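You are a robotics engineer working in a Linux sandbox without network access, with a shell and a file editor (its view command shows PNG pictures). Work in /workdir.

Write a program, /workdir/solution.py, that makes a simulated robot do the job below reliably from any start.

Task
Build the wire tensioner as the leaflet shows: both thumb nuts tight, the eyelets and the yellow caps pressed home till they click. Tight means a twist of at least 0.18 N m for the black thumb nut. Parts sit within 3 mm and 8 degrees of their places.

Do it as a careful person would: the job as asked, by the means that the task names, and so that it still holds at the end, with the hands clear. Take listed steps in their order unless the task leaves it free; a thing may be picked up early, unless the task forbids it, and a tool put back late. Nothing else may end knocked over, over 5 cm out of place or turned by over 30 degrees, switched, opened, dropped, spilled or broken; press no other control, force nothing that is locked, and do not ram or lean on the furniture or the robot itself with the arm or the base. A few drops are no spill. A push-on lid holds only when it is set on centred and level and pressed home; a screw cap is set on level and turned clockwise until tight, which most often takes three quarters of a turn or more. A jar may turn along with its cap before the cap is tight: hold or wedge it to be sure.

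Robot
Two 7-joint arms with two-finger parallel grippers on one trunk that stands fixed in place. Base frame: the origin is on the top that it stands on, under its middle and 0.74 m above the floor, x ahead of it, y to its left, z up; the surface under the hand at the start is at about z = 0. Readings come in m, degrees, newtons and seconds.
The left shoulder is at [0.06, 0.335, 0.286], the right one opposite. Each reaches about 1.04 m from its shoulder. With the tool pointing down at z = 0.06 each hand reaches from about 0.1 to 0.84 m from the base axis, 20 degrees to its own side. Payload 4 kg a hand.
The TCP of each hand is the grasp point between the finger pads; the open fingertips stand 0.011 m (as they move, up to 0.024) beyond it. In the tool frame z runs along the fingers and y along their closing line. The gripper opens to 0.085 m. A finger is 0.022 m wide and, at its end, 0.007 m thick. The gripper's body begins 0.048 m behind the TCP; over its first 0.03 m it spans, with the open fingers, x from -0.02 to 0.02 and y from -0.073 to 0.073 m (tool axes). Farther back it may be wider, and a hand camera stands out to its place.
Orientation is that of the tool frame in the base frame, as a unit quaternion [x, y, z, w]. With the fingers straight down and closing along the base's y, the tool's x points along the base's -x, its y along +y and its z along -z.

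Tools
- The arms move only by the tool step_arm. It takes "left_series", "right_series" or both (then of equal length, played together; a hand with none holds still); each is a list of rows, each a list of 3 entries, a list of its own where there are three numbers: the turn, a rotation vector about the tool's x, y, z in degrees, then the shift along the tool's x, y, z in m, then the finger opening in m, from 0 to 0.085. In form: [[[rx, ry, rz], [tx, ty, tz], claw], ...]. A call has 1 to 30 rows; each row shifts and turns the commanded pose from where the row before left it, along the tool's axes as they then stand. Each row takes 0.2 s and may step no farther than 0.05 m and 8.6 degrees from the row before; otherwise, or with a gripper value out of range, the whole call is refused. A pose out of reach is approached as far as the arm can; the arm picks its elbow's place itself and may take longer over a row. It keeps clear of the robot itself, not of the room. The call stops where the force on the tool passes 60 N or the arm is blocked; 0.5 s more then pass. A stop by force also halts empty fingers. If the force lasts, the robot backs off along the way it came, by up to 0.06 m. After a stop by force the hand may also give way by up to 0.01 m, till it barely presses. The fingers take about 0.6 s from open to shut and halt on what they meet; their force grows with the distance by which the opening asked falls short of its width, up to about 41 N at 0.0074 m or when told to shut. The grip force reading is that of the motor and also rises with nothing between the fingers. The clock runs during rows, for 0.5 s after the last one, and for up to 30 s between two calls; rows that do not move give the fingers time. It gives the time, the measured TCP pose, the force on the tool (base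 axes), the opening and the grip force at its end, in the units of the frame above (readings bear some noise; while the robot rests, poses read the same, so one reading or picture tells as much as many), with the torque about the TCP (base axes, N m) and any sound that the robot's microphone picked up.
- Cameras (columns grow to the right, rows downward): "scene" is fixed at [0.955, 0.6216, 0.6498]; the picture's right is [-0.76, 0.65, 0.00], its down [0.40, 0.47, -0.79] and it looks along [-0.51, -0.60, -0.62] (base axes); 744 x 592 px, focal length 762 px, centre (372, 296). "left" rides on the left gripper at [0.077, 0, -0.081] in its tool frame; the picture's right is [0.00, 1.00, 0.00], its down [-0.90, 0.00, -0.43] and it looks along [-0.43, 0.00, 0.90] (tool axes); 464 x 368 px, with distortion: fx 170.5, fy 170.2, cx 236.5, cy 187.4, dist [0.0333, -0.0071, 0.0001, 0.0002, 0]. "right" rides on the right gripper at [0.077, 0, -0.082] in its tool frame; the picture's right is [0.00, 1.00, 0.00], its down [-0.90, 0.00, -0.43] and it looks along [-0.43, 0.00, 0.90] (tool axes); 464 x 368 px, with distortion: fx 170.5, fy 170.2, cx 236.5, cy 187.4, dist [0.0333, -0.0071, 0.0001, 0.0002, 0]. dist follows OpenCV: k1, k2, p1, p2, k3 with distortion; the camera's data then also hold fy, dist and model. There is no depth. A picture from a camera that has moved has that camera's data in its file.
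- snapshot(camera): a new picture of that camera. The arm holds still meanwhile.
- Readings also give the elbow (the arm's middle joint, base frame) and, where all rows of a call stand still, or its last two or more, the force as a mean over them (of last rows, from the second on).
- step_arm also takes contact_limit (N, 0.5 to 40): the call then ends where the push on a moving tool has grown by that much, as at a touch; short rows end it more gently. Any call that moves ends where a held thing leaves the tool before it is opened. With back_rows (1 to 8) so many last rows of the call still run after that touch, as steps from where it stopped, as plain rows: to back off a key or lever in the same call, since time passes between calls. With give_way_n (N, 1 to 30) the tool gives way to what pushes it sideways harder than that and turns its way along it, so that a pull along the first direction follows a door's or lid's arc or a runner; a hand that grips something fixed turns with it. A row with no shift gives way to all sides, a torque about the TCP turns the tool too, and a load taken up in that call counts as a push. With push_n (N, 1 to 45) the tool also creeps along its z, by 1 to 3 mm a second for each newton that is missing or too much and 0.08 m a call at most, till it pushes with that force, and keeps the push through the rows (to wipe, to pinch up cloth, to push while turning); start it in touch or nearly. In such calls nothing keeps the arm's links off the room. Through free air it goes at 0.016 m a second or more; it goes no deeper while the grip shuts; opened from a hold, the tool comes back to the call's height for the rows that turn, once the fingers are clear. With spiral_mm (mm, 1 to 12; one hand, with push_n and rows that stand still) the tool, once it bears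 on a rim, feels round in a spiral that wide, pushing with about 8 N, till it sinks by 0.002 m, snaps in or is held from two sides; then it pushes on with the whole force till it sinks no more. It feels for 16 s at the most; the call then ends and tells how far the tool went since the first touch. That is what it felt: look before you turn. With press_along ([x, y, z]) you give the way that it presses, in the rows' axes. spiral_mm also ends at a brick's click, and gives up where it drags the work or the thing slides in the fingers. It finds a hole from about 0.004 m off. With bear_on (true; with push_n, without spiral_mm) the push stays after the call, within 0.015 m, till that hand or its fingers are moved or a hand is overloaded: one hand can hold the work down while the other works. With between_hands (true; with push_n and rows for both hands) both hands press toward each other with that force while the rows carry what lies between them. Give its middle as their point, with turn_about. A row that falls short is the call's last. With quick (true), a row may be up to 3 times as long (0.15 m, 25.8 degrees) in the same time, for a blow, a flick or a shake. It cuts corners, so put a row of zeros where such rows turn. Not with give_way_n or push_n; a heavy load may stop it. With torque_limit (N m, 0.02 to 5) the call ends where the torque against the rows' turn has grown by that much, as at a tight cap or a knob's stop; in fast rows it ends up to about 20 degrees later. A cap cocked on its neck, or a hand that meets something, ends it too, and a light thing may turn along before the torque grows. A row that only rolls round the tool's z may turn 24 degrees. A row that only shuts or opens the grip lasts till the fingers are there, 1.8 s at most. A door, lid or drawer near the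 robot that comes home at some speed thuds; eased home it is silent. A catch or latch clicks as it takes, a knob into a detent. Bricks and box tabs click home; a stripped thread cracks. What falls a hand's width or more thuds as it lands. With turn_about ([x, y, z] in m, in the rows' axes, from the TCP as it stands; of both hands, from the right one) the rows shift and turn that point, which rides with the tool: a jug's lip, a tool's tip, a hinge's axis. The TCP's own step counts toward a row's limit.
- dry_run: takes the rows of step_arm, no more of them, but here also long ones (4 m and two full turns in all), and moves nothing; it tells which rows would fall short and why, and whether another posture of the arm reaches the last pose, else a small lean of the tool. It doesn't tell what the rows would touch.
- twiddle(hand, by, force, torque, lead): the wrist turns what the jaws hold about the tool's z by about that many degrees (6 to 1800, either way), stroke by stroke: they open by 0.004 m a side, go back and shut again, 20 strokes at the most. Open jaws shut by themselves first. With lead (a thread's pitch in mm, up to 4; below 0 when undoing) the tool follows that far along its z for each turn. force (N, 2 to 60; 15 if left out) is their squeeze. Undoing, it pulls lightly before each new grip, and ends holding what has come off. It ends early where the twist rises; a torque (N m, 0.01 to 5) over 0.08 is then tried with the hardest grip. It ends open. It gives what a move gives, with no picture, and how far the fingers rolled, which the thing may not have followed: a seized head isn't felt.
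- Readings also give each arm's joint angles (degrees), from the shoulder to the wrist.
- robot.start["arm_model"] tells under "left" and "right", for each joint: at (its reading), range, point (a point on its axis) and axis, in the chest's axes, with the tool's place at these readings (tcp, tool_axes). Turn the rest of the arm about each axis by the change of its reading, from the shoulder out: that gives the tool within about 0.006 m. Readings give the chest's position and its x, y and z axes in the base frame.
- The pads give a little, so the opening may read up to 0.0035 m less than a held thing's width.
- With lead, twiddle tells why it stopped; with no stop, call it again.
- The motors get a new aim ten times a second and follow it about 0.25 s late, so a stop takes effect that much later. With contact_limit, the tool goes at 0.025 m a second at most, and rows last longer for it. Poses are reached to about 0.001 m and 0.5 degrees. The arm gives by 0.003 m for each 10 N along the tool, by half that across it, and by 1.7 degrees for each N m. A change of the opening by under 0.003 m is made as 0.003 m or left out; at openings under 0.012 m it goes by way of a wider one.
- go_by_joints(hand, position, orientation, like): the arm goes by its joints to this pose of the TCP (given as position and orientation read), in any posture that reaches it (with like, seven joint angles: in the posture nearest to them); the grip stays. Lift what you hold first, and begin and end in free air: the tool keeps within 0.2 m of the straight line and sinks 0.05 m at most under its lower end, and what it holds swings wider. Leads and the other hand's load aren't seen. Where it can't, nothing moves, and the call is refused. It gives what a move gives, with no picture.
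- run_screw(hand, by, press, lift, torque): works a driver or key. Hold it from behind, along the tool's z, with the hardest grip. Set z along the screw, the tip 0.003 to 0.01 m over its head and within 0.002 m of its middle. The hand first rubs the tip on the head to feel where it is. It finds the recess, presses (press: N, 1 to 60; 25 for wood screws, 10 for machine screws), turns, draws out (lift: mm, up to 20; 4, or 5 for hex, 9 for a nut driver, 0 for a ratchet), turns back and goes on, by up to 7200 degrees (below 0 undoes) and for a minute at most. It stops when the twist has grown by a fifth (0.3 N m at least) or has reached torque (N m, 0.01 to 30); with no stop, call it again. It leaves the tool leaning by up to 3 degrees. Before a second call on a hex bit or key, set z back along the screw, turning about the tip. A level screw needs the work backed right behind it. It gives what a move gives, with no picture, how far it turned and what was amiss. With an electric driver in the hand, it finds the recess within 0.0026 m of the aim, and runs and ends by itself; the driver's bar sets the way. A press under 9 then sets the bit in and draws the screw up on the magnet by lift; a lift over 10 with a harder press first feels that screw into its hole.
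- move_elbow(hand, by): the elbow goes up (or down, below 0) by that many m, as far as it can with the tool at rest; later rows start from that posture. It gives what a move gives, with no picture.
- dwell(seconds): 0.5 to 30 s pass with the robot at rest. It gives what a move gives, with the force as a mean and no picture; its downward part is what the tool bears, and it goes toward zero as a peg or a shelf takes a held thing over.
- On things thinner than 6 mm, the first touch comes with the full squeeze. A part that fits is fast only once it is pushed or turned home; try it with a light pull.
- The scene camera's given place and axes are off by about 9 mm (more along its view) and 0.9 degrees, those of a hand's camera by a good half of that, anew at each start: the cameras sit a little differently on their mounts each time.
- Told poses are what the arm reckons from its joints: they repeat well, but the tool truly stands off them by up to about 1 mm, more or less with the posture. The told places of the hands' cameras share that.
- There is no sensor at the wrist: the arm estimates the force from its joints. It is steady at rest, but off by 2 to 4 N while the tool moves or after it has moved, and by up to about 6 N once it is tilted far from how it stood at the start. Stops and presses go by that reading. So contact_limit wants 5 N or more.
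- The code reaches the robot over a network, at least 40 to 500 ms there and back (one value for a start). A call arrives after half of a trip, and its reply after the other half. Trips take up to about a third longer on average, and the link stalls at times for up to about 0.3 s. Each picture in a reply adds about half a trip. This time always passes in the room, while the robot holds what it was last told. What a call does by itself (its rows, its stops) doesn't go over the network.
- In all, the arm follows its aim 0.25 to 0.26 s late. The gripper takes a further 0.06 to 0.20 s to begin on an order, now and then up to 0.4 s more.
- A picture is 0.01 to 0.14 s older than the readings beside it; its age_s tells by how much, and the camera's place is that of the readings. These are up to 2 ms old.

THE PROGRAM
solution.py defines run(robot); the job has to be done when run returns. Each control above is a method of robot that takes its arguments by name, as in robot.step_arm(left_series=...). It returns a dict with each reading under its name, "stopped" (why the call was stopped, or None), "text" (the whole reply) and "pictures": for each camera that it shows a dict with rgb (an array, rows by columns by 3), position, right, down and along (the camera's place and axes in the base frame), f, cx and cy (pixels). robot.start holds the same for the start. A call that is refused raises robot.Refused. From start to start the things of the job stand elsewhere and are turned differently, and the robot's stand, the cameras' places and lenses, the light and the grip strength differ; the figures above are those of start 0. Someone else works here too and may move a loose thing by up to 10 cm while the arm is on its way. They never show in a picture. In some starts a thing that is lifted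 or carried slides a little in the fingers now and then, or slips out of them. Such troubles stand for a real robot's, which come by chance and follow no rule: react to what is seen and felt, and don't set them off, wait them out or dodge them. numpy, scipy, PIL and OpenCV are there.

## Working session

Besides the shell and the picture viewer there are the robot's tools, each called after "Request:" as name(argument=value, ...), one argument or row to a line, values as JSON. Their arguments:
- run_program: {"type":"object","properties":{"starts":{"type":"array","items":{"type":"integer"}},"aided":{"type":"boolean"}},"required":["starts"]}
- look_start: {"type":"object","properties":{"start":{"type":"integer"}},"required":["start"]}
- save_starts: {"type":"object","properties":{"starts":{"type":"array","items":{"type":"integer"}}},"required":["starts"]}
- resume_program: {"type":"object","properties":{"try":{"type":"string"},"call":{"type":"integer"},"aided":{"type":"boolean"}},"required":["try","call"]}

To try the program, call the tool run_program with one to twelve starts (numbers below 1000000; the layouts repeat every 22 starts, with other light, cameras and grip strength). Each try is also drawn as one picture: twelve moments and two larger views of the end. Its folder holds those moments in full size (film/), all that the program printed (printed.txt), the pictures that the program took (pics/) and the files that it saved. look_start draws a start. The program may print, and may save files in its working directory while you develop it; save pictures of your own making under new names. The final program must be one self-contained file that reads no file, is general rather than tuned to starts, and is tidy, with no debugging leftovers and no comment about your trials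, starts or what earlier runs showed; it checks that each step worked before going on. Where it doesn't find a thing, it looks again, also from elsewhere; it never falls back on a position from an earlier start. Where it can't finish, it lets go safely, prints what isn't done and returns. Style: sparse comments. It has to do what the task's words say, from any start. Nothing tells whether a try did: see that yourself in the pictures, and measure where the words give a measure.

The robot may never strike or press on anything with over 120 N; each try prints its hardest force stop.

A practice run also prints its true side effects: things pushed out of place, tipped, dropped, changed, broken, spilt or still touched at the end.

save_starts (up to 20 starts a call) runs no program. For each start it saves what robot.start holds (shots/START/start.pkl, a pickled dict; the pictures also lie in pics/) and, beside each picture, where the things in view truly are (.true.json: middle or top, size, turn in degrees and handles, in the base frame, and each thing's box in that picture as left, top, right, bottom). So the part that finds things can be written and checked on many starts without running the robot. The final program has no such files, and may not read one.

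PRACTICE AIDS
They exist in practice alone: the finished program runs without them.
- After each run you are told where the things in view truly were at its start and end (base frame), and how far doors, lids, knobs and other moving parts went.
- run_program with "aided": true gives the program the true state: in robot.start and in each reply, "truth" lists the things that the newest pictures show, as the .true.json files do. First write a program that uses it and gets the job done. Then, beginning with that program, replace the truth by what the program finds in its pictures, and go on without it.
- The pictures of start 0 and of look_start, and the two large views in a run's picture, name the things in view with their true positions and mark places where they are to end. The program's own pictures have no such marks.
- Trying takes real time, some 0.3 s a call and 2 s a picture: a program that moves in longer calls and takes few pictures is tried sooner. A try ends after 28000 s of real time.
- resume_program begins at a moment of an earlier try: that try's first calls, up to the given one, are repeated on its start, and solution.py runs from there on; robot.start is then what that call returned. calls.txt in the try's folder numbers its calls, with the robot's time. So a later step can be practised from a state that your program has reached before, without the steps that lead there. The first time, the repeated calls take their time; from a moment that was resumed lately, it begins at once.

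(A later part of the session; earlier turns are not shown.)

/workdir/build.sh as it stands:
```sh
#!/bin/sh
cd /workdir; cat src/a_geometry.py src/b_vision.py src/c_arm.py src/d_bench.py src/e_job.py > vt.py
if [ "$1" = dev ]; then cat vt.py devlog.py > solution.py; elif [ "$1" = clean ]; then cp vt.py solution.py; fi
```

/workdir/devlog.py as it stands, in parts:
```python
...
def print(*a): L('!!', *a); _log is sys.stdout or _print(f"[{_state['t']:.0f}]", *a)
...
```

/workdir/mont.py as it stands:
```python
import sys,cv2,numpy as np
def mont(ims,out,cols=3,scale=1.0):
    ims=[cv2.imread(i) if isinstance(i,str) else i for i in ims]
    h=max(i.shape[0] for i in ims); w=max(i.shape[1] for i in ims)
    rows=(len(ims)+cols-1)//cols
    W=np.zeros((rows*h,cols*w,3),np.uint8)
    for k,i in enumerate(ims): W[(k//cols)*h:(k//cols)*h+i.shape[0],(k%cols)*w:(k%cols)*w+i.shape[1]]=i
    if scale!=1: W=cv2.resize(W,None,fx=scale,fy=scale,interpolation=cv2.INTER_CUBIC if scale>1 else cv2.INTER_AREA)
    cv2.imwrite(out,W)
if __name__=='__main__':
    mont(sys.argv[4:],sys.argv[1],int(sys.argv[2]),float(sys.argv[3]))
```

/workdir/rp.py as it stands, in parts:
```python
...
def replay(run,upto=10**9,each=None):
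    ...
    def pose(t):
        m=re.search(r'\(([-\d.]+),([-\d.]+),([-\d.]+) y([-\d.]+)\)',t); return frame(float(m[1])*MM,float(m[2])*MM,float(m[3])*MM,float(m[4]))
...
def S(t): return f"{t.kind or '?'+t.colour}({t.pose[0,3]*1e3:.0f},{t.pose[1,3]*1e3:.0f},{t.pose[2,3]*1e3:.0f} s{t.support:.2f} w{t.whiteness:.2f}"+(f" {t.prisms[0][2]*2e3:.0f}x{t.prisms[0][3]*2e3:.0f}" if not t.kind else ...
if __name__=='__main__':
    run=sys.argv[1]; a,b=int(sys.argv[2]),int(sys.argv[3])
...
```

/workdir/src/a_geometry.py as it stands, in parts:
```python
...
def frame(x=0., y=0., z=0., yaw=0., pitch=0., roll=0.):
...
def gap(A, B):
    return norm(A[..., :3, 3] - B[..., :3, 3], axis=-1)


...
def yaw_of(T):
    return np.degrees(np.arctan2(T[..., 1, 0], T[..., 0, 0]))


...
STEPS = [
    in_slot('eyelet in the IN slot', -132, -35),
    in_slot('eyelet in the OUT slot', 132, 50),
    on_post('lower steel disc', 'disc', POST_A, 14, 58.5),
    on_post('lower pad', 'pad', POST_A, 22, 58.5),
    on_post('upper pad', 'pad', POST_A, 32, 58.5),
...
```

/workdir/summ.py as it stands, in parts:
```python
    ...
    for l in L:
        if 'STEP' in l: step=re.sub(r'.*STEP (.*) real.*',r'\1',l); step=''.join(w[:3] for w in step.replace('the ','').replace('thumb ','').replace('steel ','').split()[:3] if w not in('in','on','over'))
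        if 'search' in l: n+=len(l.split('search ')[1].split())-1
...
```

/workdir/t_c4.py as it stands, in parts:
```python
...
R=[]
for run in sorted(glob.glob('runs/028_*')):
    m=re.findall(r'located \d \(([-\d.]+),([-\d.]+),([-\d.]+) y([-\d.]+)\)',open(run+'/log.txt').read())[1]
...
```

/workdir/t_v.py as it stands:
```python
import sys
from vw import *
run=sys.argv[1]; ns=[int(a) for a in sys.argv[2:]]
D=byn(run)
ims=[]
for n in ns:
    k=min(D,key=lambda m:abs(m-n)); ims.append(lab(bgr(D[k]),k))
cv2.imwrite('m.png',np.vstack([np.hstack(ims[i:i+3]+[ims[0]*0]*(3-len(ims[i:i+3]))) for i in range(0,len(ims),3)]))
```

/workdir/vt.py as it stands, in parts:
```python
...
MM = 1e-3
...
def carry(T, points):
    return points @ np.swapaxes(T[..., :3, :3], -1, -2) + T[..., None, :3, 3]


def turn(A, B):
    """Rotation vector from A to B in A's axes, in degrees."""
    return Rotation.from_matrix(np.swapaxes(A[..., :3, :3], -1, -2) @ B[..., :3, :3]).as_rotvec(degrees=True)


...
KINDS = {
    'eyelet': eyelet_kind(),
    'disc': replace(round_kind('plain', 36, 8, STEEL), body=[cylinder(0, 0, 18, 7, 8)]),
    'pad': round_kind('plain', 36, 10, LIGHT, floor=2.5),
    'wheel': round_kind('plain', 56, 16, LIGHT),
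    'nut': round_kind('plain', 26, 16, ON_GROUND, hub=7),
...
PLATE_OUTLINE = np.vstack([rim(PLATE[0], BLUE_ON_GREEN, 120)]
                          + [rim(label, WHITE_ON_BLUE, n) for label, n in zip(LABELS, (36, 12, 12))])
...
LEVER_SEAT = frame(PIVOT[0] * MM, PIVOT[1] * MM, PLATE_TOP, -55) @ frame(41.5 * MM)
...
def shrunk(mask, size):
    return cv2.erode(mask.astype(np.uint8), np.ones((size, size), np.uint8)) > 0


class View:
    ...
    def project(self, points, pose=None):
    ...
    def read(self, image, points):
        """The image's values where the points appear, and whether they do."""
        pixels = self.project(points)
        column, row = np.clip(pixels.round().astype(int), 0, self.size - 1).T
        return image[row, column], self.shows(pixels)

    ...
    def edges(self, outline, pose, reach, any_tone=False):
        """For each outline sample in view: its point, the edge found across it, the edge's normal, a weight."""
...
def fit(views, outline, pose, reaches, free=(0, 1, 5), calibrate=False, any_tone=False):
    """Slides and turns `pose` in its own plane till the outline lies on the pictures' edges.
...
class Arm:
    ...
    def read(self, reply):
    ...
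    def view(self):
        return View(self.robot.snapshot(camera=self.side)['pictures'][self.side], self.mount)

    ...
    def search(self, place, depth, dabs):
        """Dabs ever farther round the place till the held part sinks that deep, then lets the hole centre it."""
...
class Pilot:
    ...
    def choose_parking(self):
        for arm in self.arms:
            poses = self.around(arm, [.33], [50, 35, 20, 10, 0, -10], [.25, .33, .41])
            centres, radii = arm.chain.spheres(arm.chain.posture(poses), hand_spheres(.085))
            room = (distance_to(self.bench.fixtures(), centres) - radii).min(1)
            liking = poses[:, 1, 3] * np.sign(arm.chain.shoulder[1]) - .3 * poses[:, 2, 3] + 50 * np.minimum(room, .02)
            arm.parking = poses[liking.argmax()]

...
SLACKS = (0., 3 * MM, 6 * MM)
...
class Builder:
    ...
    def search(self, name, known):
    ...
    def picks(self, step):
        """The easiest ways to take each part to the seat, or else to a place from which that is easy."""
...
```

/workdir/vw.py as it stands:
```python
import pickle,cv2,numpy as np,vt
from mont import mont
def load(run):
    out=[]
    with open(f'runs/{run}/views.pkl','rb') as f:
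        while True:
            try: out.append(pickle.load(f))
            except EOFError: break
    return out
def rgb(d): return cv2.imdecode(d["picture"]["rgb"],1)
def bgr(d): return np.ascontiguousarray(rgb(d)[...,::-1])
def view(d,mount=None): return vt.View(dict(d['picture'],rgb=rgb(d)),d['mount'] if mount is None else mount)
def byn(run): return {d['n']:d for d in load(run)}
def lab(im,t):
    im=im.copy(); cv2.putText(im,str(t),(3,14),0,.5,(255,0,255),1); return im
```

```bash
cd /workdir; grep BEARINGS runs/037_start127/log.txt; sed -n 60,130p runs/037_start127/log.txt | grep -v "flew\|move_elbow" | cut -c1-260; python - <<'E'
from vw import *
D=load('037_start127')
for t in D[0]['truth']: print(t['name'],t['centre'],t.get('yaw'),t.get('tilt'))
E
```

```text
[33 70s] BEARINGS (512.7,216.0,0.0 y88.8) pulley 836,-169; cap 749,-124; pulley 521,151; lever 757,-225; cap 457,61; disc 545,22; nut 450,164; pad 402,72; wheel 283,-109; pad 293,-236; eyelet 621,31; nut 340,57; yellow 718,-666; eyelet 929,83; plain 626,-697; plain 644,76; plain 798,-533; plain 798,-702; plain 37,-527; plain 177,-534; plain -162,113; disc 340,111; cap 762,202
[91 159s]   located 4 (535.5,-166.6,0.0 y-142.3) [ 0.9  8.1 -4.6] [0.14 0.04 0.14]
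[97 169s]   examined eyelet -> eyelet (621.1,33.1,0.0 y-13.9)  tilt 0 doubt 0 [('e eyelet', [0.622, 0.032, 0.007], 90)]
[97 169s] !! found no eyelet that can be taken and fitted
[97 169s] STEP eyelet in the OUT slot real 157
[110 186s]   located 4 (535.7,-166.8,0.0 y-142.4) [ 0.9  8.1 -4.6] [0.14 0.04 0.14]
[116 196s]   examined eyelet -> None (622.0,31.8,0.0 y-14.5)  tilt 0 doubt 0 [('e eyelet', [0.622, 0.032, 0.007], 90)]
[116 196s]   search for eyelet 0
[125 209s]   examined eyelet -> eyelet (620.9,32.3,0.0 y-15.5)  tilt 0 doubt 0 [('e eyelet', [0.622, 0.032, 0.007], 90)]
[125 209s] !! found no eyelet that can be taken and fitted
[125 209s] STEP eyelet in the OUT slot real 194
[136 224s]   located 4 (535.4,-166.8,0.0 y-142.4) [ 0.9  8.1 -4.6] [0.14 0.04 0.14]
[142 234s]   examined eyelet -> eyelet (621.6,33.1,0.0 y-14.5)  tilt 0 doubt 0 [('e eyelet', [0.622, 0.032, 0.007], 90)]
[142 234s] !! found no eyelet that can be taken and fitted
[142 234s] STEP eyelet in the OUT slot real 217
[153 249s]   located 4 (535.6,-166.9,0.0 y-142.4) [ 0.9  8.1 -4.6] [0.14 0.04 0.14]
[159 257s]   examined eyelet -> eyelet (621.6,32.6,0.0 y-14.2)  tilt 0 doubt 0 [('e eyelet', [0.622, 0.032, 0.007], 90)]
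[159 257s] !! found no eyelet that can be taken and fitted
[159 257s] STEP eyelet in the OUT slot real 238
[170 272s]   located 4 (535.7,-166.7,0.0 y-142.4) [ 0.9  8.1 -4.6] [0.14 0.04 0.14]
[176 282s]   examined eyelet -> eyelet (621.3,32.6,0.0 y-14.2)  tilt 0 doubt 0 [('e eyelet', [0.622, 0.032, 0.007], 90)]
[176 282s] !! found no eyelet that can be taken and fitted
[176 282s] STEP eyelet in the OUT slot real 264
[187 298s]   located 4 (535.7,-167.0,0.0 y-142.3) [ 0.9  8.1 -4.6] [0.14 0.04 0.14]
[193 306s]   examined eyelet -> eyelet (621.2,32.5,0.0 y-14.5)  tilt 0 doubt 0 [('e eyelet', [0.622, 0.032, 0.007], 90)]
[193 306s] !! found no eyelet that can be taken and fitted
[193 306s] STEP eyelet in the OUT slot real 288
tensioner plate [0.536, -0.167, 0.029] -143.0 0
steel pressure disc [0.546, 0.024, 0.004] 108.0 0
white wiper pad [0.404, 0.071, 0.005] 28.0 0
white wiper pad [0.295, -0.236, 0.005] -167.0 0
steel pressure disc [0.343, 0.112, 0.004] 96.0 0
tension wheel [0.283, -0.11, 0.008] 4.0 0
orange dancer arm [0.758, -0.226, 0.016] 60.0 0
pink guide pulley [0.522, 0.151, 0.006] 154.0 0
pink guide pulley [0.837, -0.169, 0.006] 171.0 0
black thumb nut [0.45, 0.166, 0.008] 101.0 0
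black thumb nut [0.341, 0.056, 0.008] 68.0 0
yellow retaining cap [0.764, 0.203, 0.007] -177.0 0
yellow retaining cap [0.456, 0.064, 0.007] 73.0 0
yellow retaining cap [0.753, -0.122, 0.007] 79.0 0
red wire eyelet [0.622, 0.032, 0.007] -14.0 90
red wire eyelet [0.931, 0.083, 0.007] -90.0 90
```

View /workdir/runs/037_start127/film.png

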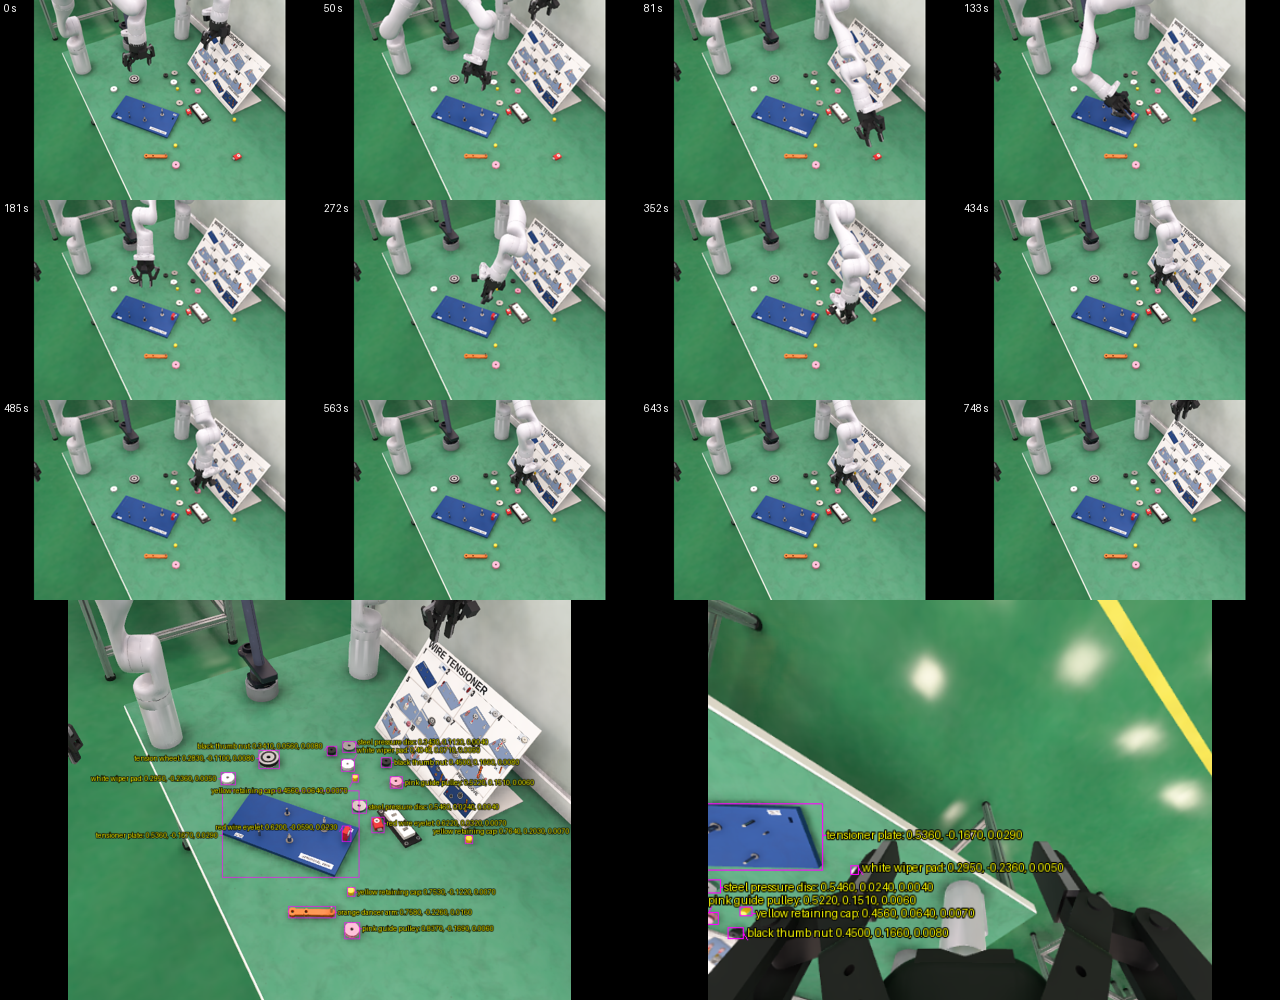

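```bash
cd /workdir; for d in runs/*_start17 runs/*_start39 runs/*_start61; do echo $d; grep -h "eyelet" $d/log.txt 2>/dev/null | grep "pick\|!!" | cut -c1-170 | head -8; done; python t_v.py 037_start127 92 94 96 112 114 116; grep -n "examined\|!!" runs/037_start127/log.txt | cut -c1-150 | tail -30
```

```text
runs/*_start17
runs/*_start39
runs/031_start61
[31 67s]   pick left eyelet (926.9,80.9,0.0 y-91.3) (918,81,25 h-1 t45) aside e7.9 s0.80 w0.81
[48 101s]   pick left eyelet (273.6,-24.1,0.0 y120.1) (281,-37,27 h-60 t-40) direct e3.0 s0.80 w0.83
[57 117s] !! * dropped the eyelet
[58 119s] !! the eyelet slipped out of the fingers
[61 123s]   pick left eyelet (484.3,-0.5,0.0 y-12.2) (483,-0,28 h-12 t-15) aside e3.9 s0.91 w0.87
[76 146s]   pick left eyelet (423.5,-0.6,0.0 y-133.3) (434,10,27 h47 t-40) direct e2.5 s0.78 w0.87
[107 190s]   pick right eyelet (620.5,30.8,0.0 y-12.4) (618,22,25 h78 t45) aside e7.0 s0.83 w0.72
[123 221s]   pick right eyelet (725.0,-75.1,0.0 y-30.8) (710,-66,24 h-31 t55) direct e2.4 s1.00 w0.82
161:[244 379s] !! found no eyelet that can be taken and fitted
171:[261 406s]   examined eyelet -> eyelet (621.1,32.6,0.0 y-13.8)  tilt 0 doubt 0 [('e eyelet', [0.622, 0.032, 0.007], 90)]
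172:[261 406s] !! found no eyelet that can be taken and fitted
182:[278 432s]   examined eyelet -> eyelet (621.2,32.8,0.0 y-14.4)  tilt 0 doubt 0 [('e eyelet', [0.622, 0.032, 0.007], 90)]
183:[278 432s] !! found no eyelet that can be taken and fitted
193:[295 458s]   examined eyelet -> eyelet (621.6,33.2,0.0 y-14.9)  tilt 0 doubt 0 [('e eyelet', [0.622, 0.032, 0.007], 90)]
194:[295 458s] !! found no eyelet that can be taken and fitted
204:[312 485s]   examined eyelet -> eyelet (621.6,32.6,0.0 y-14.3)  tilt 0 doubt 0 [('e eyelet', [0.622, 0.032, 0.007], 90)]
205:[312 485s] !! found no eyelet that can be taken and fitted
215:[329 511s]   examined eyelet -> eyelet (621.4,32.9,0.0 y-14.0)  tilt 0 doubt 0 [('e eyelet', [0.622, 0.032, 0.007], 90)]
216:[329 511s] !! found no eyelet that can be taken and fitted
226:[346 536s]   examined eyelet -> eyelet (621.6,32.7,0.0 y-14.5)  tilt 0 doubt 0 [('e eyelet', [0.622, 0.032, 0.007], 90)]
227:[346 536s] !! found no eyelet that can be taken and fitted
237:[363 562s]   examined eyelet -> eyelet (621.0,32.5,0.0 y-14.4)  tilt 0 doubt 0 [('e eyelet', [0.622, 0.032, 0.007], 90)]
238:[363 562s] !! found no eyelet that can be taken and fitted
248:[380 589s]   examined eyelet -> eyelet (621.4,32.9,0.0 y-14.1)  tilt 0 doubt 0 [('e eyelet', [0.622, 0.032, 0.007], 90)]
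249:[380 589s] !! found no eyelet that can be taken and fitted
259:[397 616s]   examined eyelet -> eyelet (621.4,33.0,0.0 y-14.0)  tilt 0 doubt 0 [('e eyelet', [0.622, 0.032, 0.007], 90)]
260:[397 616s] !! found no eyelet that can be taken and fitted
270:[414 642s]   examined eyelet -> eyelet (621.6,32.7,0.0 y-14.6)  tilt 0 doubt 0 [('e eyelet', [0.622, 0.032, 0.007], 90)]
271:[414 642s] !! found no eyelet that can be taken and fitted
281:[431 667s]   examined eyelet -> eyelet (621.4,32.7,0.0 y-14.1)  tilt 0 doubt 0 [('e eyelet', [0.622, 0.032, 0.007], 90)]
282:[431 667s] !! found no eyelet that can be taken and fitted
292:[448 692s]   examined eyelet -> eyelet (621.5,32.8,0.0 y-15.1)  tilt 0 doubt 0 [('e eyelet', [0.622, 0.032, 0.007], 90)]
293:[448 692s] !! found no eyelet that can be taken and fitted
303:[465 717s]   examined eyelet -> eyelet (621.5,32.6,0.0 y-14.5)  tilt 0 doubt 0 [('e eyelet', [0.622, 0.032, 0.007], 90)]
304:[465 717s] !! found no eyelet that can be taken and fitted
314:[483 744s]   examined eyelet -> eyelet (621.5,32.8,0.0 y-14.4)  tilt 0 doubt 0 [('e eyelet', [0.622, 0.032, 0.007], 90)]
315:[483 744s] !! found no eyelet that can be taken and fitted
317:[485 748s] !! not done: eyelet in the OUT slot, lower steel disc, lower pad, upper pad, upper steel disc, tension wheel, thumb nut over the discs,
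```

View /workdir/m.png

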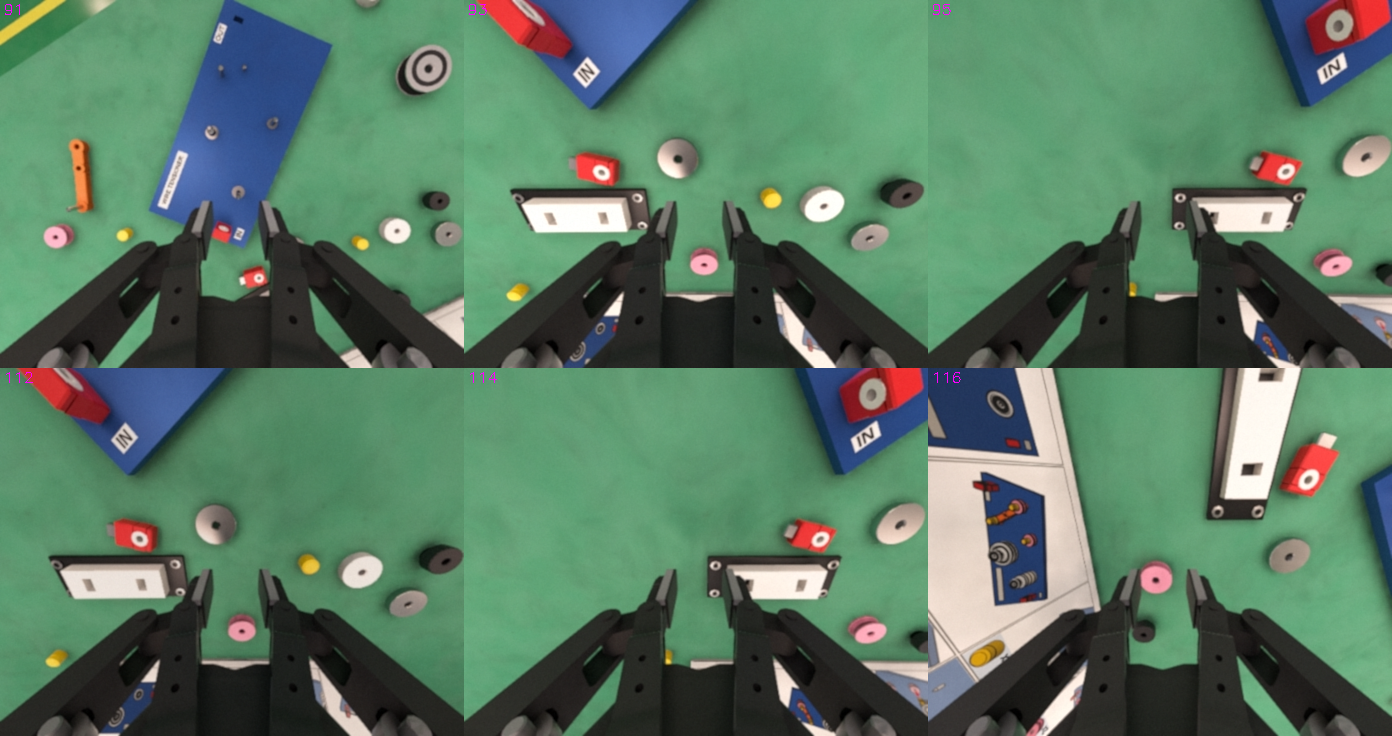

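```bash
cd /workdir; ./build.sh; ls shots | tr '\n' ' '; cat > t_127.py <<'E'
from rp import *
import pickle
class R:
    class Refused(Exception): pass
def builder(run,upto,layout):
    r=R(); r.start=pickle.load(open(f'shots/{layout}/start.pkl','rb'))
    b=Builder(r); bench=replay(run,upto); b.bench=b.pilot.bench=bench; b.pilot.choose_parking()
    for t in bench.things: t.checked=bool(t.kind)
    return b
if __name__=='__main__':
  for upto in (79,97,116):
    b=builder('037_start127',upto,17); bench=b.bench
    print(' '.join(S(t)+f'y{yaw_of(t.pose):.0f}' for t in bench.things if gap(t.pose,frame(.62,.03))<.15))
    for bench.slack in SLACKS:
        print([(p.arm.side,p.direct,round(p.effort,1),p.pose[:3,3].round(3),round(yaw_of(p.pose))) for p in b.picks(STEPS[1])])
    bench.things=[t for t in bench.things if t.kind]
    print([(p.arm.side,p.direct,round(p.effort,1),p.pose[:3,3].round(3),round(yaw_of(p.pose))) for p in b.picks(STEPS[1])])
E
python t_127.py
```

```text
0 1 10 11 12 13 14 15 16 17 18 19 2 20 21 22 23 24 25 26 27 28 29 3 30 31 32 33 34 35 36 37 38 39 4 5 6 68 7 8 82 9 disc(546,23,0 s1.00 w0.52 d0.26)y0 eyelet(622,32,0 s0.96 w0.82 d0.26)y-13 ?plain(645,74,0 s0.00 w0.92 66x129 d0.28)y90
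[]
[]
[]
[('left', False, np.float64(3.7), array([0.618, 0.033, 0.025]), -13), ('right', False, np.float64(3.8), array([0.618, 0.033, 0.025]), -13), ('right', True, np.float64(2.6), array([0.605, 0.036, 0.024]), -13)]
disc(545,24,0 s1.00 w0.52 d0.21)y-0 eyelet(622,32,0 s0.74 w0.82 d0.19)y-15 ?plain(644,79,0 s0.00 w0.92 128x60 d0.27)y1
[]
[]
[]
[('left', False, np.float64(3.7), array([0.618, 0.033, 0.025]), -15), ('right', False, np.float64(3.8), array([0.618, 0.033, 0.025]), -15), ('right', True, np.float64(2.6), array([0.605, 0.037, 0.024]), -15)]
disc(545,24,0 s1.00 w0.52 d0.21)y-0 eyelet(622,32,0 s0.74 w0.82 d0.19)y-15 ?plain(644,79,0 s0.00 w0.92 128x60 d0.27)y1
[]
[]
[('right', False, np.float64(6.7), array([0.62 , 0.023, 0.025]), 75)]
[('left', False, np.float64(3.7), array([0.618, 0.033, 0.025]), -15), ('right', False, np.float64(3.8), array([0.618, 0.033, 0.025]), -15), ('right', True, np.float64(2.6), array([0.605, 0.036, 0.024]), -15)]
```

```bash
cd /workdir; grep -v "flew\|move_elbow" runs/037_start118/log.txt | cut -c1-330 | head -75
```

```text
[3 5s]     go_by_joints {} (490.5,363.5,239.1 y159.1) F [-3.0, -1.3, 0.8] op 0.0853 q [-3, 20, 2, 95, -1, 65, -154] []
[13 28s]   located 4 (245.6,150.1,0.0 y-89.6) [-3.  -4.4 -3.6] [-0.07  0.02 -0.83]
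[26 56s]   located 4 (244.9,150.3,0.0 y-89.9) [1.9 3.9 7.7] [-0.46  0.21  0.29]
[26 56s] BEARINGS (538.9,194.9,0.0 y1.0) pulley 58,-84; eyelet 160,-71; eyelet 79,125; cap 343,137; cap 459,115; cap 431,176; nut 422,-54; disc 36,234; plain 379,57; disc 371,184; lever 288,-103; pad 169,378; pad 300,427; wheel 379,453; nut 492,168; plain -107,293; pulley 280,-239
[26 56s] STEP eyelet in the IN slot real 45
[26 56s]   pick right eyelet (159.7,-71.2,0.0 y-121.8) (165,-62,28 h58 t-30) aside e5.0 s0.70 w0.87
[30 65s]     feel free [ 0.1  0.  -0.3] F -1.4
[32 67s]   took (159.2,-71.9,0.0 y-120.1) s0.80 op 22.0 in hand [-0.1  0.  -0. ]
[36 74s]     feel touch [-0.4 -0.   1.2] F 0.0
[36 74s]     let go, part at (374.6,-100.0,0.2 y-134.9)
[40 77s]   aside (396,-79,102 h45 t-30)
[40 77s]   pick left eyelet (374.6,-100.1,0.0 y-134.5) (386,-89,25 h-135 t50) direct e3.6 s0.80 w0.89
[47 96s]     feel free [-1.3 -0.8  0.2] F 1.4
[50 98s]   took (373.4,-99.4,0.0 y-134.5) s0.74 op 22.0 in hand [-1.5  0.  -1. ]
[52 102s]     plate (244.3,153.1,0.0 y-89.6) [([0.245, 0.15], -90.0)] uncovered 0 lever 
[69 133s]     search True -5.5,-0.4:0.7/12 -0.4,0.2:0.1/12 -0.6,0.5:0.1/14 0.1,-1.0:0.2/14 0.2,0.7:0.3/14 -1.6,0.3:0.2/13 1.5,-1.0:0.4/13 -0.5,2.0:0.3/14 -1.2,-1.9:0.4/12 1.6,0.4:0.5/13 -2.7,1.0:0.6/14 0.7,-2.3:1.2/10
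[69 133s]     threaded True [ 0.7 -2.3  7.1] rest 4.0 entry 9.0
[74 137s]     press 26 False 9.0/14 8.9/20 8.8/26 8.7/31 8.3/2
[74 137s]     let go, part at (209.7,287.6,29.4 y86.3)
[81 153s]     plate (245.4,149.9,0.0 y-89.8) [([0.245, 0.15], -90.0)] uncovered  lever 
[84 158s]     feel free [-0.   0.2 -0.6] F -2.5
[88 162s]     press 52 False 2.1/-1 0.1/-2 -2.4/-1 -1.9/-1
[89 163s] !! the eyelet in the IN slot has not stayed on
[89 163s] STEP eyelet in the IN slot real 156
[89 163s]   search for eyelet 1
[98 175s]   examined eyelet -> eyelet (238.9,275.7,23.1 y-178.6) askew tilt 89 doubt 0 [('e eyelet', [0.238, 0.282, 0.023], 90)]
[98 175s] !! found no eyelet that can be taken and fitted
[98 175s] STEP eyelet in the IN slot real 175
[111 197s]   located 4 (244.9,150.0,0.0 y-89.8) [1.9 3.9 7.7] [-0.46  0.21  0.29]
[119 212s]   examined eyelet -> eyelet (79.0,124.9,0.0 y-113.8)  tilt 0 doubt 0 [('e eyelet', [0.079, 0.125, 0.007], 90)]
[119 212s]   pick right eyelet (79.0,124.9,0.0 y-113.8) (82,131,28 h66 t-15) aside e5.1 s1.00 w0.85
[124 223s]     feel free [-0.3 -0.3  0.6] F -2.0
[126 225s]   took (78.6,125.0,0.0 y-113.2) s0.83 op 22.0 in hand [0.3 0.  1. ]
[127 228s]     step_arm {} (387.0,-88.7,107.7 y45.1) F [-2.7, 0.7, -1.5] op 0.0 q  ['stopped in row 10 (right hand): the held thing left the tool']
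[127 228s] !! the eyelet slipped out of the fingers
[127 228s] STEP eyelet in the IN slot real 227
[127 228s]     let go, part at (382.1,-93.4,79.1 y-135.0)
[128 229s]   search for eyelet 0
[138 243s]   examined eyelet -> None (379.4,-103.8,0.0 y120.8)  tilt 0 doubt 0 [('e eyelet', [0.379, -0.104, 0.007], 90)]
[147 262s]   examined eyelet -> eyelet (379.5,-104.9,0.0 y121.7)  tilt 0 doubt 0 [('e eyelet', [0.379, -0.104, 0.007], 90)]
[147 262s]   pick left eyelet (379.5,-104.9,0.0 y121.7) (383,-111,28 h-58 t-15) aside e5.1 s1.00 w0.90
[153 281s]     feel free [-0.5 -0.4 -0. ] F 1.2
[155 283s]   took (377.7,-104.9,0.0 y121.0) s0.83 op 22.0 in hand [-0.6  0.   0.6]
[159 290s]     feel free [ 0.3 -0.3  0.8] F 4.2
[159 290s]     let go, part at (200.2,-75.4,-0.2 y-180.0)
[164 294s]   aside (218,-75,107 h0 t-15)
[164 294s]   pick left eyelet (200.1,-75.6,0.0 y-179.5) (216,-76,25 h-180 t50) direct e3.5 s0.83 w0.94
[169 307s]     feel free [1.  0.4 0.2] F 2.6
[172 310s]   took (200.3,-73.3,0.0 y-179.3) s0.83 op 22.0 in hand [0.7 0.  0.7]
[173 312s]     step_arm {} (229.4,242.7,178.5 y-125.0) F [-3.5, -1.5, 1.6] op 0.042 q  ['heard: thud']
[173 312s] !! * dropped the eyelet (229,243,178 h-125 t17)
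[174 314s] !! the eyelet slipped out of the fingers
[174 314s] STEP eyelet in the IN slot real 309
[174 314s]     let go, part at (228.8,242.6,148.0 y-126.3)
[175 315s]   search for eyelet 0
[188 348s]   examined eyelet -> eyelet (266.4,277.1,20.3 y-22.1) askew tilt 53 doubt 0 [('e eyelet', [0.292, 0.263, 0.023], 90), ('e eyelet', [0.238, 0.282, 0.023], 90)]
[188 348s]   pick right eyelet (266.4,277.1,20.3 y-22.1) (265,262,41 h65 t11) aside e1.2 s1.00 w0.72
[190 352s] !! the eyelet is not where it was
[190 352s] STEP eyelet in the IN slot real 341
[190 352s]   search for eyelet 0
[199 366s]   examined eyelet -> eyelet (291.2,256.2,22.3 y-8.1) askew tilt 90 doubt 0 [('e eyelet', [0.292, 0.263, 0.023], 90)]
[199 366s]   pick left eyelet (291.2,256.2,22.3 y-8.1) (290,250,38 h-99 t-40) aside e2.3 s1.00 w0.78
[206 387s]     feel free [-0.2 -0.5 -0.2] F 0.9
[208 389s]   took (291.2,256.2,22.3 y-8.1) s1.00 op 40.0 in hand [-0.6  0.   0.5]
[213 402s]     feel touch [ 0.5 -0.2  2.8] F 2.2
[213 402s]     let go, part at (450.4,49.9,5.0 y120.2)
[217 405s]   aside (426,36,102 h30 t30)
[223 414s]   examined eyelet -> eyelet (452.5,51.1,0.0 y120.4)  tilt 0 doubt 0 [('e eyelet', [0.452, 0.053, 0.007], 90)]
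[223 414s]   pick left eyelet (452.5,51.1,0.0 y120.4) (456,45,28 h-60 t-15) aside e5.6 s1.00 w0.91
[228 426s]     feel free [-0.3  0.1  0.4] F 0.8
[230 428s]   took (451.3,51.8,0.0 y119.9) s0.81 op 22.0 in hand [0.3 0.  0.1]
[234 437s]     feel free [ 0.7 -0.2  1.1] F 3.9
[234 437s]     let go, part at (450.7,49.8,0.1 y-119.8)
[238 440s]   aside (459,65,107 h60 t-15)
[238 440s]   pick left eyelet (451.1,51.4,0.0 y-120.1) (459,65,25 h-120 t50) direct e4.4 s0.83 w0.95
```

```bash
cd /workdir; cat > t_fp.py <<'E'
import sys
from vw import *
from vt import *
run=sys.argv[1]; n=int(sys.argv[2]); plate=frame(*np.array([float(a) for a in sys.argv[3:5]])*MM,0,float(sys.argv[5]))
D=byn(run); v=view(D[n])
beside_hand = shrunk(v.image.max(2) > 70, 5) | shrunk(v.ground, 3)
outline = PLATE_OUTLINE[v.read(beside_hand, carry(plate, PLATE_OUTLINE[:, :3]))[0]]
p,s=fit([v],outline,plate,(12,6,3,1.5)); print(p[:2,3]*1e3,yaw_of(p),s)
p2,s2=fit([v],outline,plate,(3,2,1.5)); print(p2[:2,3]*1e3,yaw_of(p2),s2)
K=3
im=cv2.resize(bgr(D[n]),None,fx=K,fy=K,interpolation=cv2.INTER_CUBIC)
for T,c in ((plate,(0,255,255)),(p,(0,0,255))):
    loc,found,across,w=v.edges(outline,T,1.5)
    for q,ww in zip(v.project(carry(T,loc)),w): cv2.circle(im,tuple(((q+.5)*K).astype(int).tolist()),3 if ww else 1,c,1)
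cv2.imwrite('m.png',im)
E
python t_fp.py 037_start118 52 244.9 150.3 -89.9
```

```text
[244.35309131 153.09168798] -89.62618591889718 0.9300699300699301
[244.35986245 153.06141531] -89.6283397104622 0.9370629370629371
```

View /workdir/m.png

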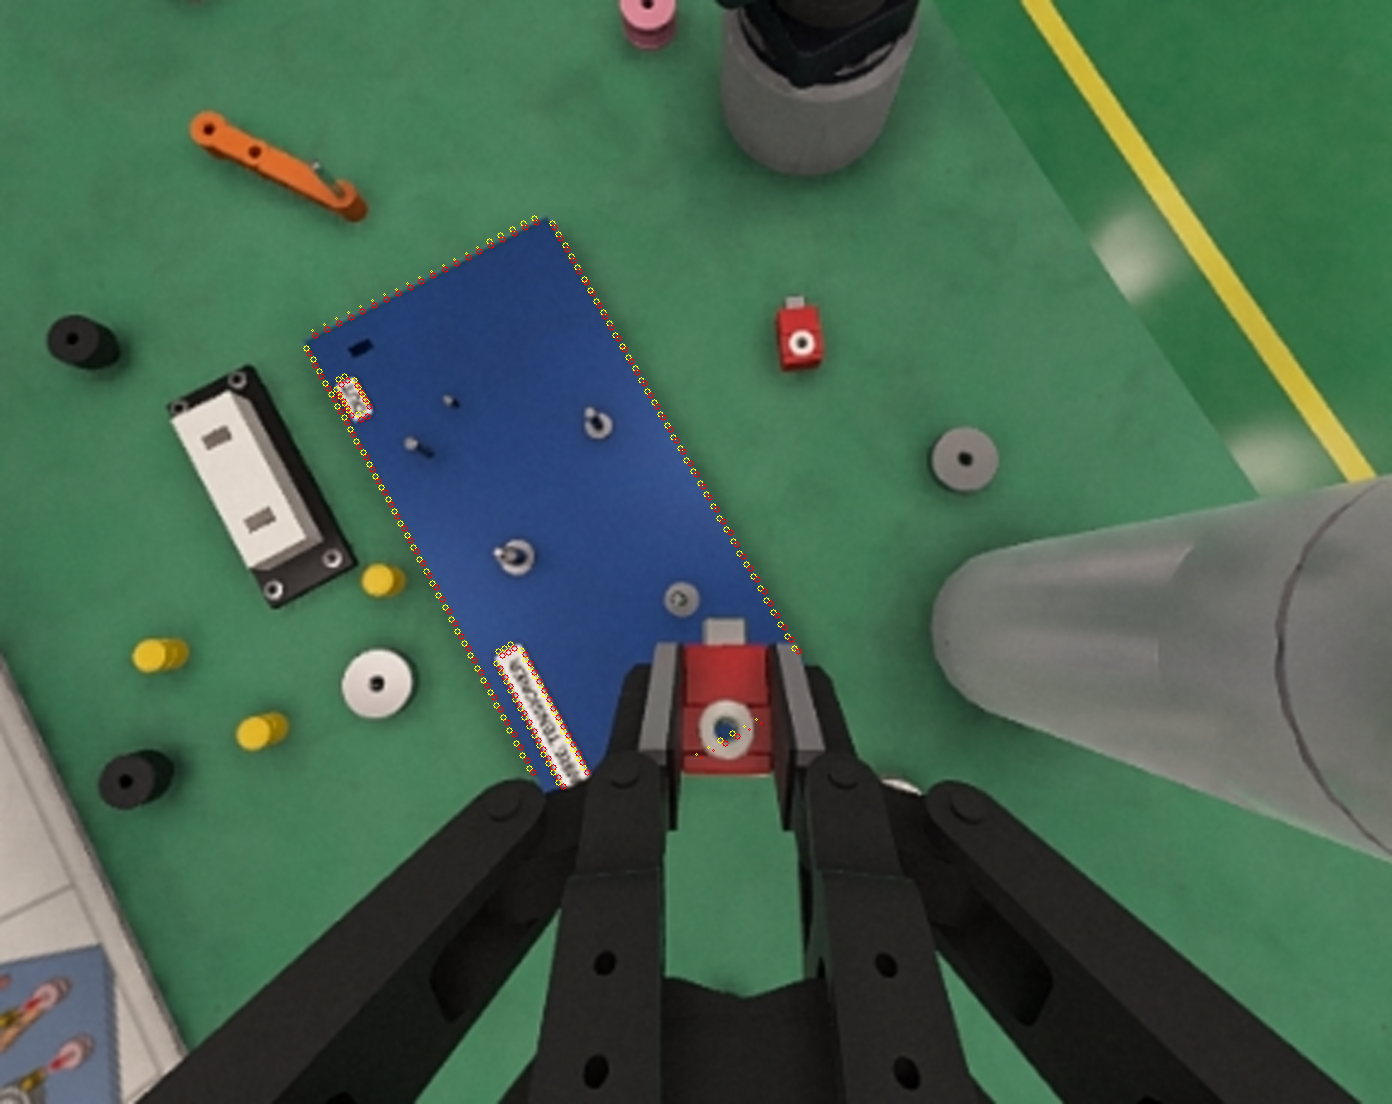

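```bash
cd /workdir; cat > t_fp2.py <<'E'
import re,glob,sys
from vt import *
names=[s.name for s in STEPS]
rows=[]
for d in sorted(glob.glob('runs/03[1367]_*')+glob.glob('runs/028_*')):
    try: log=open(d+'/log.txt').read().splitlines()
    except: continue
    prev=None
    for l in log:
        m=re.search(r'STEP (.*) real',l)
        if m: step=STEPS[names.index(m[1])] if m[1] in names else None
        m=re.search(r'\[(\d+) .*(located \d|plate) \(([-\d.]+),([-\d.]+),([-\d.]+) y([-\d.]+)\)(.*)',l)
        if m:
            T=frame(float(m[3])*MM,float(m[4])*MM,0,float(m[6]))
            if m[2]=='plate' and step:
                t=re.search(r'\[\(\[([-\d.]+), ([-\d.]+)\], ([-\d.]+)',m[7])
                s=(LEVER_SEAT@step.seat if step.on_lever else step.seat)
                rows.append((d[5:],int(m[1]),step.name,gap(T@s,prev@s)*1e3,norm(T[:2,3]-(float(t[1]),float(t[2])))*1e3 if t else np.nan,bool(re.search(r'uncovered \d',m[7]))))
            prev=T
print(len(rows))
for r in sorted(rows,key=lambda r:-r[3])[:25]: print(r[0],r[1],r[2],round(r[3],1),round(r[4],1),r[5])
print()
for r in sorted([r for r in rows if r[4]==r[4]],key=lambda r:-r[4])[:15]: print(r[0],r[1],r[2],round(r[3],1),round(r[4],1),r[5])
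for k in KINDS:
    e=np.array([r[4] for r in rows if STEPS[names.index(r[2])].kind==k and r[4]==r[4] and r[5]]); print(k,len(e),np.percentile(e,[50,90,100]).round(1))
E
python t_fp2.py
```

```text
784
037_start111 212 lower steel disc 9.8 0.1 True
037_start111 175 eyelet in the OUT slot 9.5 6.1 True
031_start62 161 lower steel disc 8.8 1.2 True
031_start62 133 eyelet in the OUT slot 8.4 6.5 True
031_start61 135 eyelet in the OUT slot 7.6 1.1 True
031_start80 134 eyelet in the OUT slot 6.3 2.2 True
028_start45 97 eyelet in the OUT slot 6.2 nan True
028_start53 134 lower steel disc 6.2 nan True
028_start51 79 eyelet in the OUT slot 6.1 nan True
028_start53 102 eyelet in the OUT slot 6.1 nan True
028_start45 127 lower steel disc 6.0 nan True
028_start51 110 lower steel disc 5.0 nan True
028_start48 95 eyelet in the OUT slot 4.6 nan True
031_start70 191 lower steel disc 4.6 2.4 True
028_start58 89 eyelet in the OUT slot 4.5 nan True
028_start99 80 eyelet in the IN slot 4.2 nan False
037_start111 70 eyelet in the IN slot 4.1 3.5 True
031_start79 91 eyelet in the OUT slot 4.0 1.8 True
031_start65 95 eyelet in the OUT slot 4.0 1.3 True
028_start45 314 dancer arm 3.9 nan True
031_start80 292 thumb nut over the discs 3.9 0.8 True
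028_start45 333 pulley on the plate 3.8 nan True
031_start70 50 eyelet in the IN slot 3.8 4.3 True
031_start63 162 lower steel disc 3.8 1.2 True
028_start58 121 lower steel disc 3.7 nan True

031_start62 133 eyelet in the OUT slot 8.4 6.5 True
037_start111 175 eyelet in the OUT slot 9.5 6.1 True
031_start61 87 eyelet in the IN slot 1.7 5.0 True
031_start70 50 eyelet in the IN slot 3.8 4.3 True
031_start80 428 pulley on the dancer arm 2.8 4.3 True
037_start111 604 cap on the dancer arm 0.2 4.2 False
037_start111 584 cap on the dancer arm 2.1 4.0 True
031_start80 437 pulley on the dancer arm 0.6 3.9 False
031_start61 356 dancer arm 2.4 3.5 True
037_start111 70 eyelet in the IN slot 4.1 3.5 True
031_start70 154 eyelet in the OUT slot 2.6 3.4 True
037_start111 550 cap on the pivot 0.4 3.2 True
037_start118 52 eyelet in the IN slot 2.9 3.2 True
031_start62 93 eyelet in the IN slot 3.6 3.1 True
031_start63 118 eyelet in the OUT slot 3.4 2.9 True
eyelet 50 [1.5 3.4 6.5]
disc 42 [1.2 2.2 2.7]
pad 44 [1.3 2.2 2.4]
wheel 19 [1.  2.4 2.7]
nut 53 [0.7 2.  2.9]
lever 17 [0.9 2.5 3.5]
pulley 30 [1.1 2.1 4.3]
cap 34 [1.2 2.4 4. ]
```

```bash
cd /workdir; cat > t_fp3.py <<'E'
import sys,re
from vw import *
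from vt import *
def truth_plate(run,n):
    for l in open(f'runs/{run}/log.txt'):
        if l.startswith(f'[{n} ') and 'plate (' in l:
            t=re.search(r'\[\(\[([-\d.]+), ([-\d.]+)\], ([-\d.]+)',l); return frame(float(t[1]),float(t[2]),0,float(t[3]))
ims=[]
for run,n in [('031_start62',133),('037_start111',175),('031_start61',87),('031_start70',50),('037_start111',70),('037_start118',52)]:
    D=byn(run); v=view(D[n]); plate=truth_plate(run,n)
    beside_hand = shrunk(v.image.max(2) > 70, 5) | shrunk(v.ground, 3)
    outline = PLATE_OUTLINE[v.read(beside_hand, carry(plate, PLATE_OUTLINE[:, :3]))[0]]
    p,s=fit([v],outline,plate,(12,6,3,1.5)); d=inv(plate)@p; print(run,(d[:3,3]*1e3).round(1),turn(plate,p).round(2),round(s,2),end=' | ')
    p6,s=fit([v],outline,plate,(12,6,3,1.5),free=range(6)); d=inv(plate)@p6; print((d[:3,3]*1e3).round(1),turn(plate,p6).round(2),round(s,2), 'mount',(D[n]['mount'][:3]*1e3).round(1),np.degrees(D[n]['mount'][3:]).round(2))
    im=bgr(D[n])
    for q in v.project(carry(p,outline[:,:3])): cv2.circle(im,tuple(q.round().astype(int).tolist()),0,(0,255,255),1)
    ims.append(lab(im,run))
cv2.imwrite('m.png',np.vstack([np.hstack(ims[i:i+3]) for i in range(0,len(ims),3)]))
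E
python t_fp3.py
```

```text
031_start62 [-4.1  5.   0. ] [ 0.    0.   -1.83] 0.78 | [-2.5  5.1  1.3] [-0.52  0.19 -1.59] 0.87 mount [ 4.6  2.8 -6.9] [-0.33  0.38  1.6 ]
037_start111 [-2.9  5.4  0. ] [ 0.    0.   -1.98] 0.91 | [-1.9  5.5  0.7] [ 0.44 -0.2  -1.87] 0.9 mount [ 5.2 -5.   4.8] [-0.31 -0.84  1.79]
031_start61 [-0.5  5.   0. ] [0.   0.   2.06] 0.89 | [-0.5  4.5  1.4] [-0.18 -0.22  1.94] 0.96 mount [8.9 5.1 4. ] [ 0.18  0.27 -0.98]
031_start70 [2.2 3.6 0. ] [0.   0.   1.08] 0.87 | [1.7 3.4 0.1] [ 0.79 -0.14  1.06] 0.83 mount [ 5.2  6.4 -5.7] [-0.26  0.18 -1.21]
037_start111 [ 0.7 -3.4  0. ] [ 0.    0.   -1.96] 1.0 | [ 0.8 -3.4  0.2] [-0.34 -0.08 -1.95] 1.0 mount [ 5.2 -5.   4.8] [-0.31 -0.84  1.79]
037_start118 [-3.1 -0.6  0. ] [0.   0.   0.37] 0.93 | [-1.7 -0.5 -0.6] [0.12 0.44 0.46] 0.97 mount [-3.  -4.4 -3.6] [-0.07  0.02 -0.83]
```

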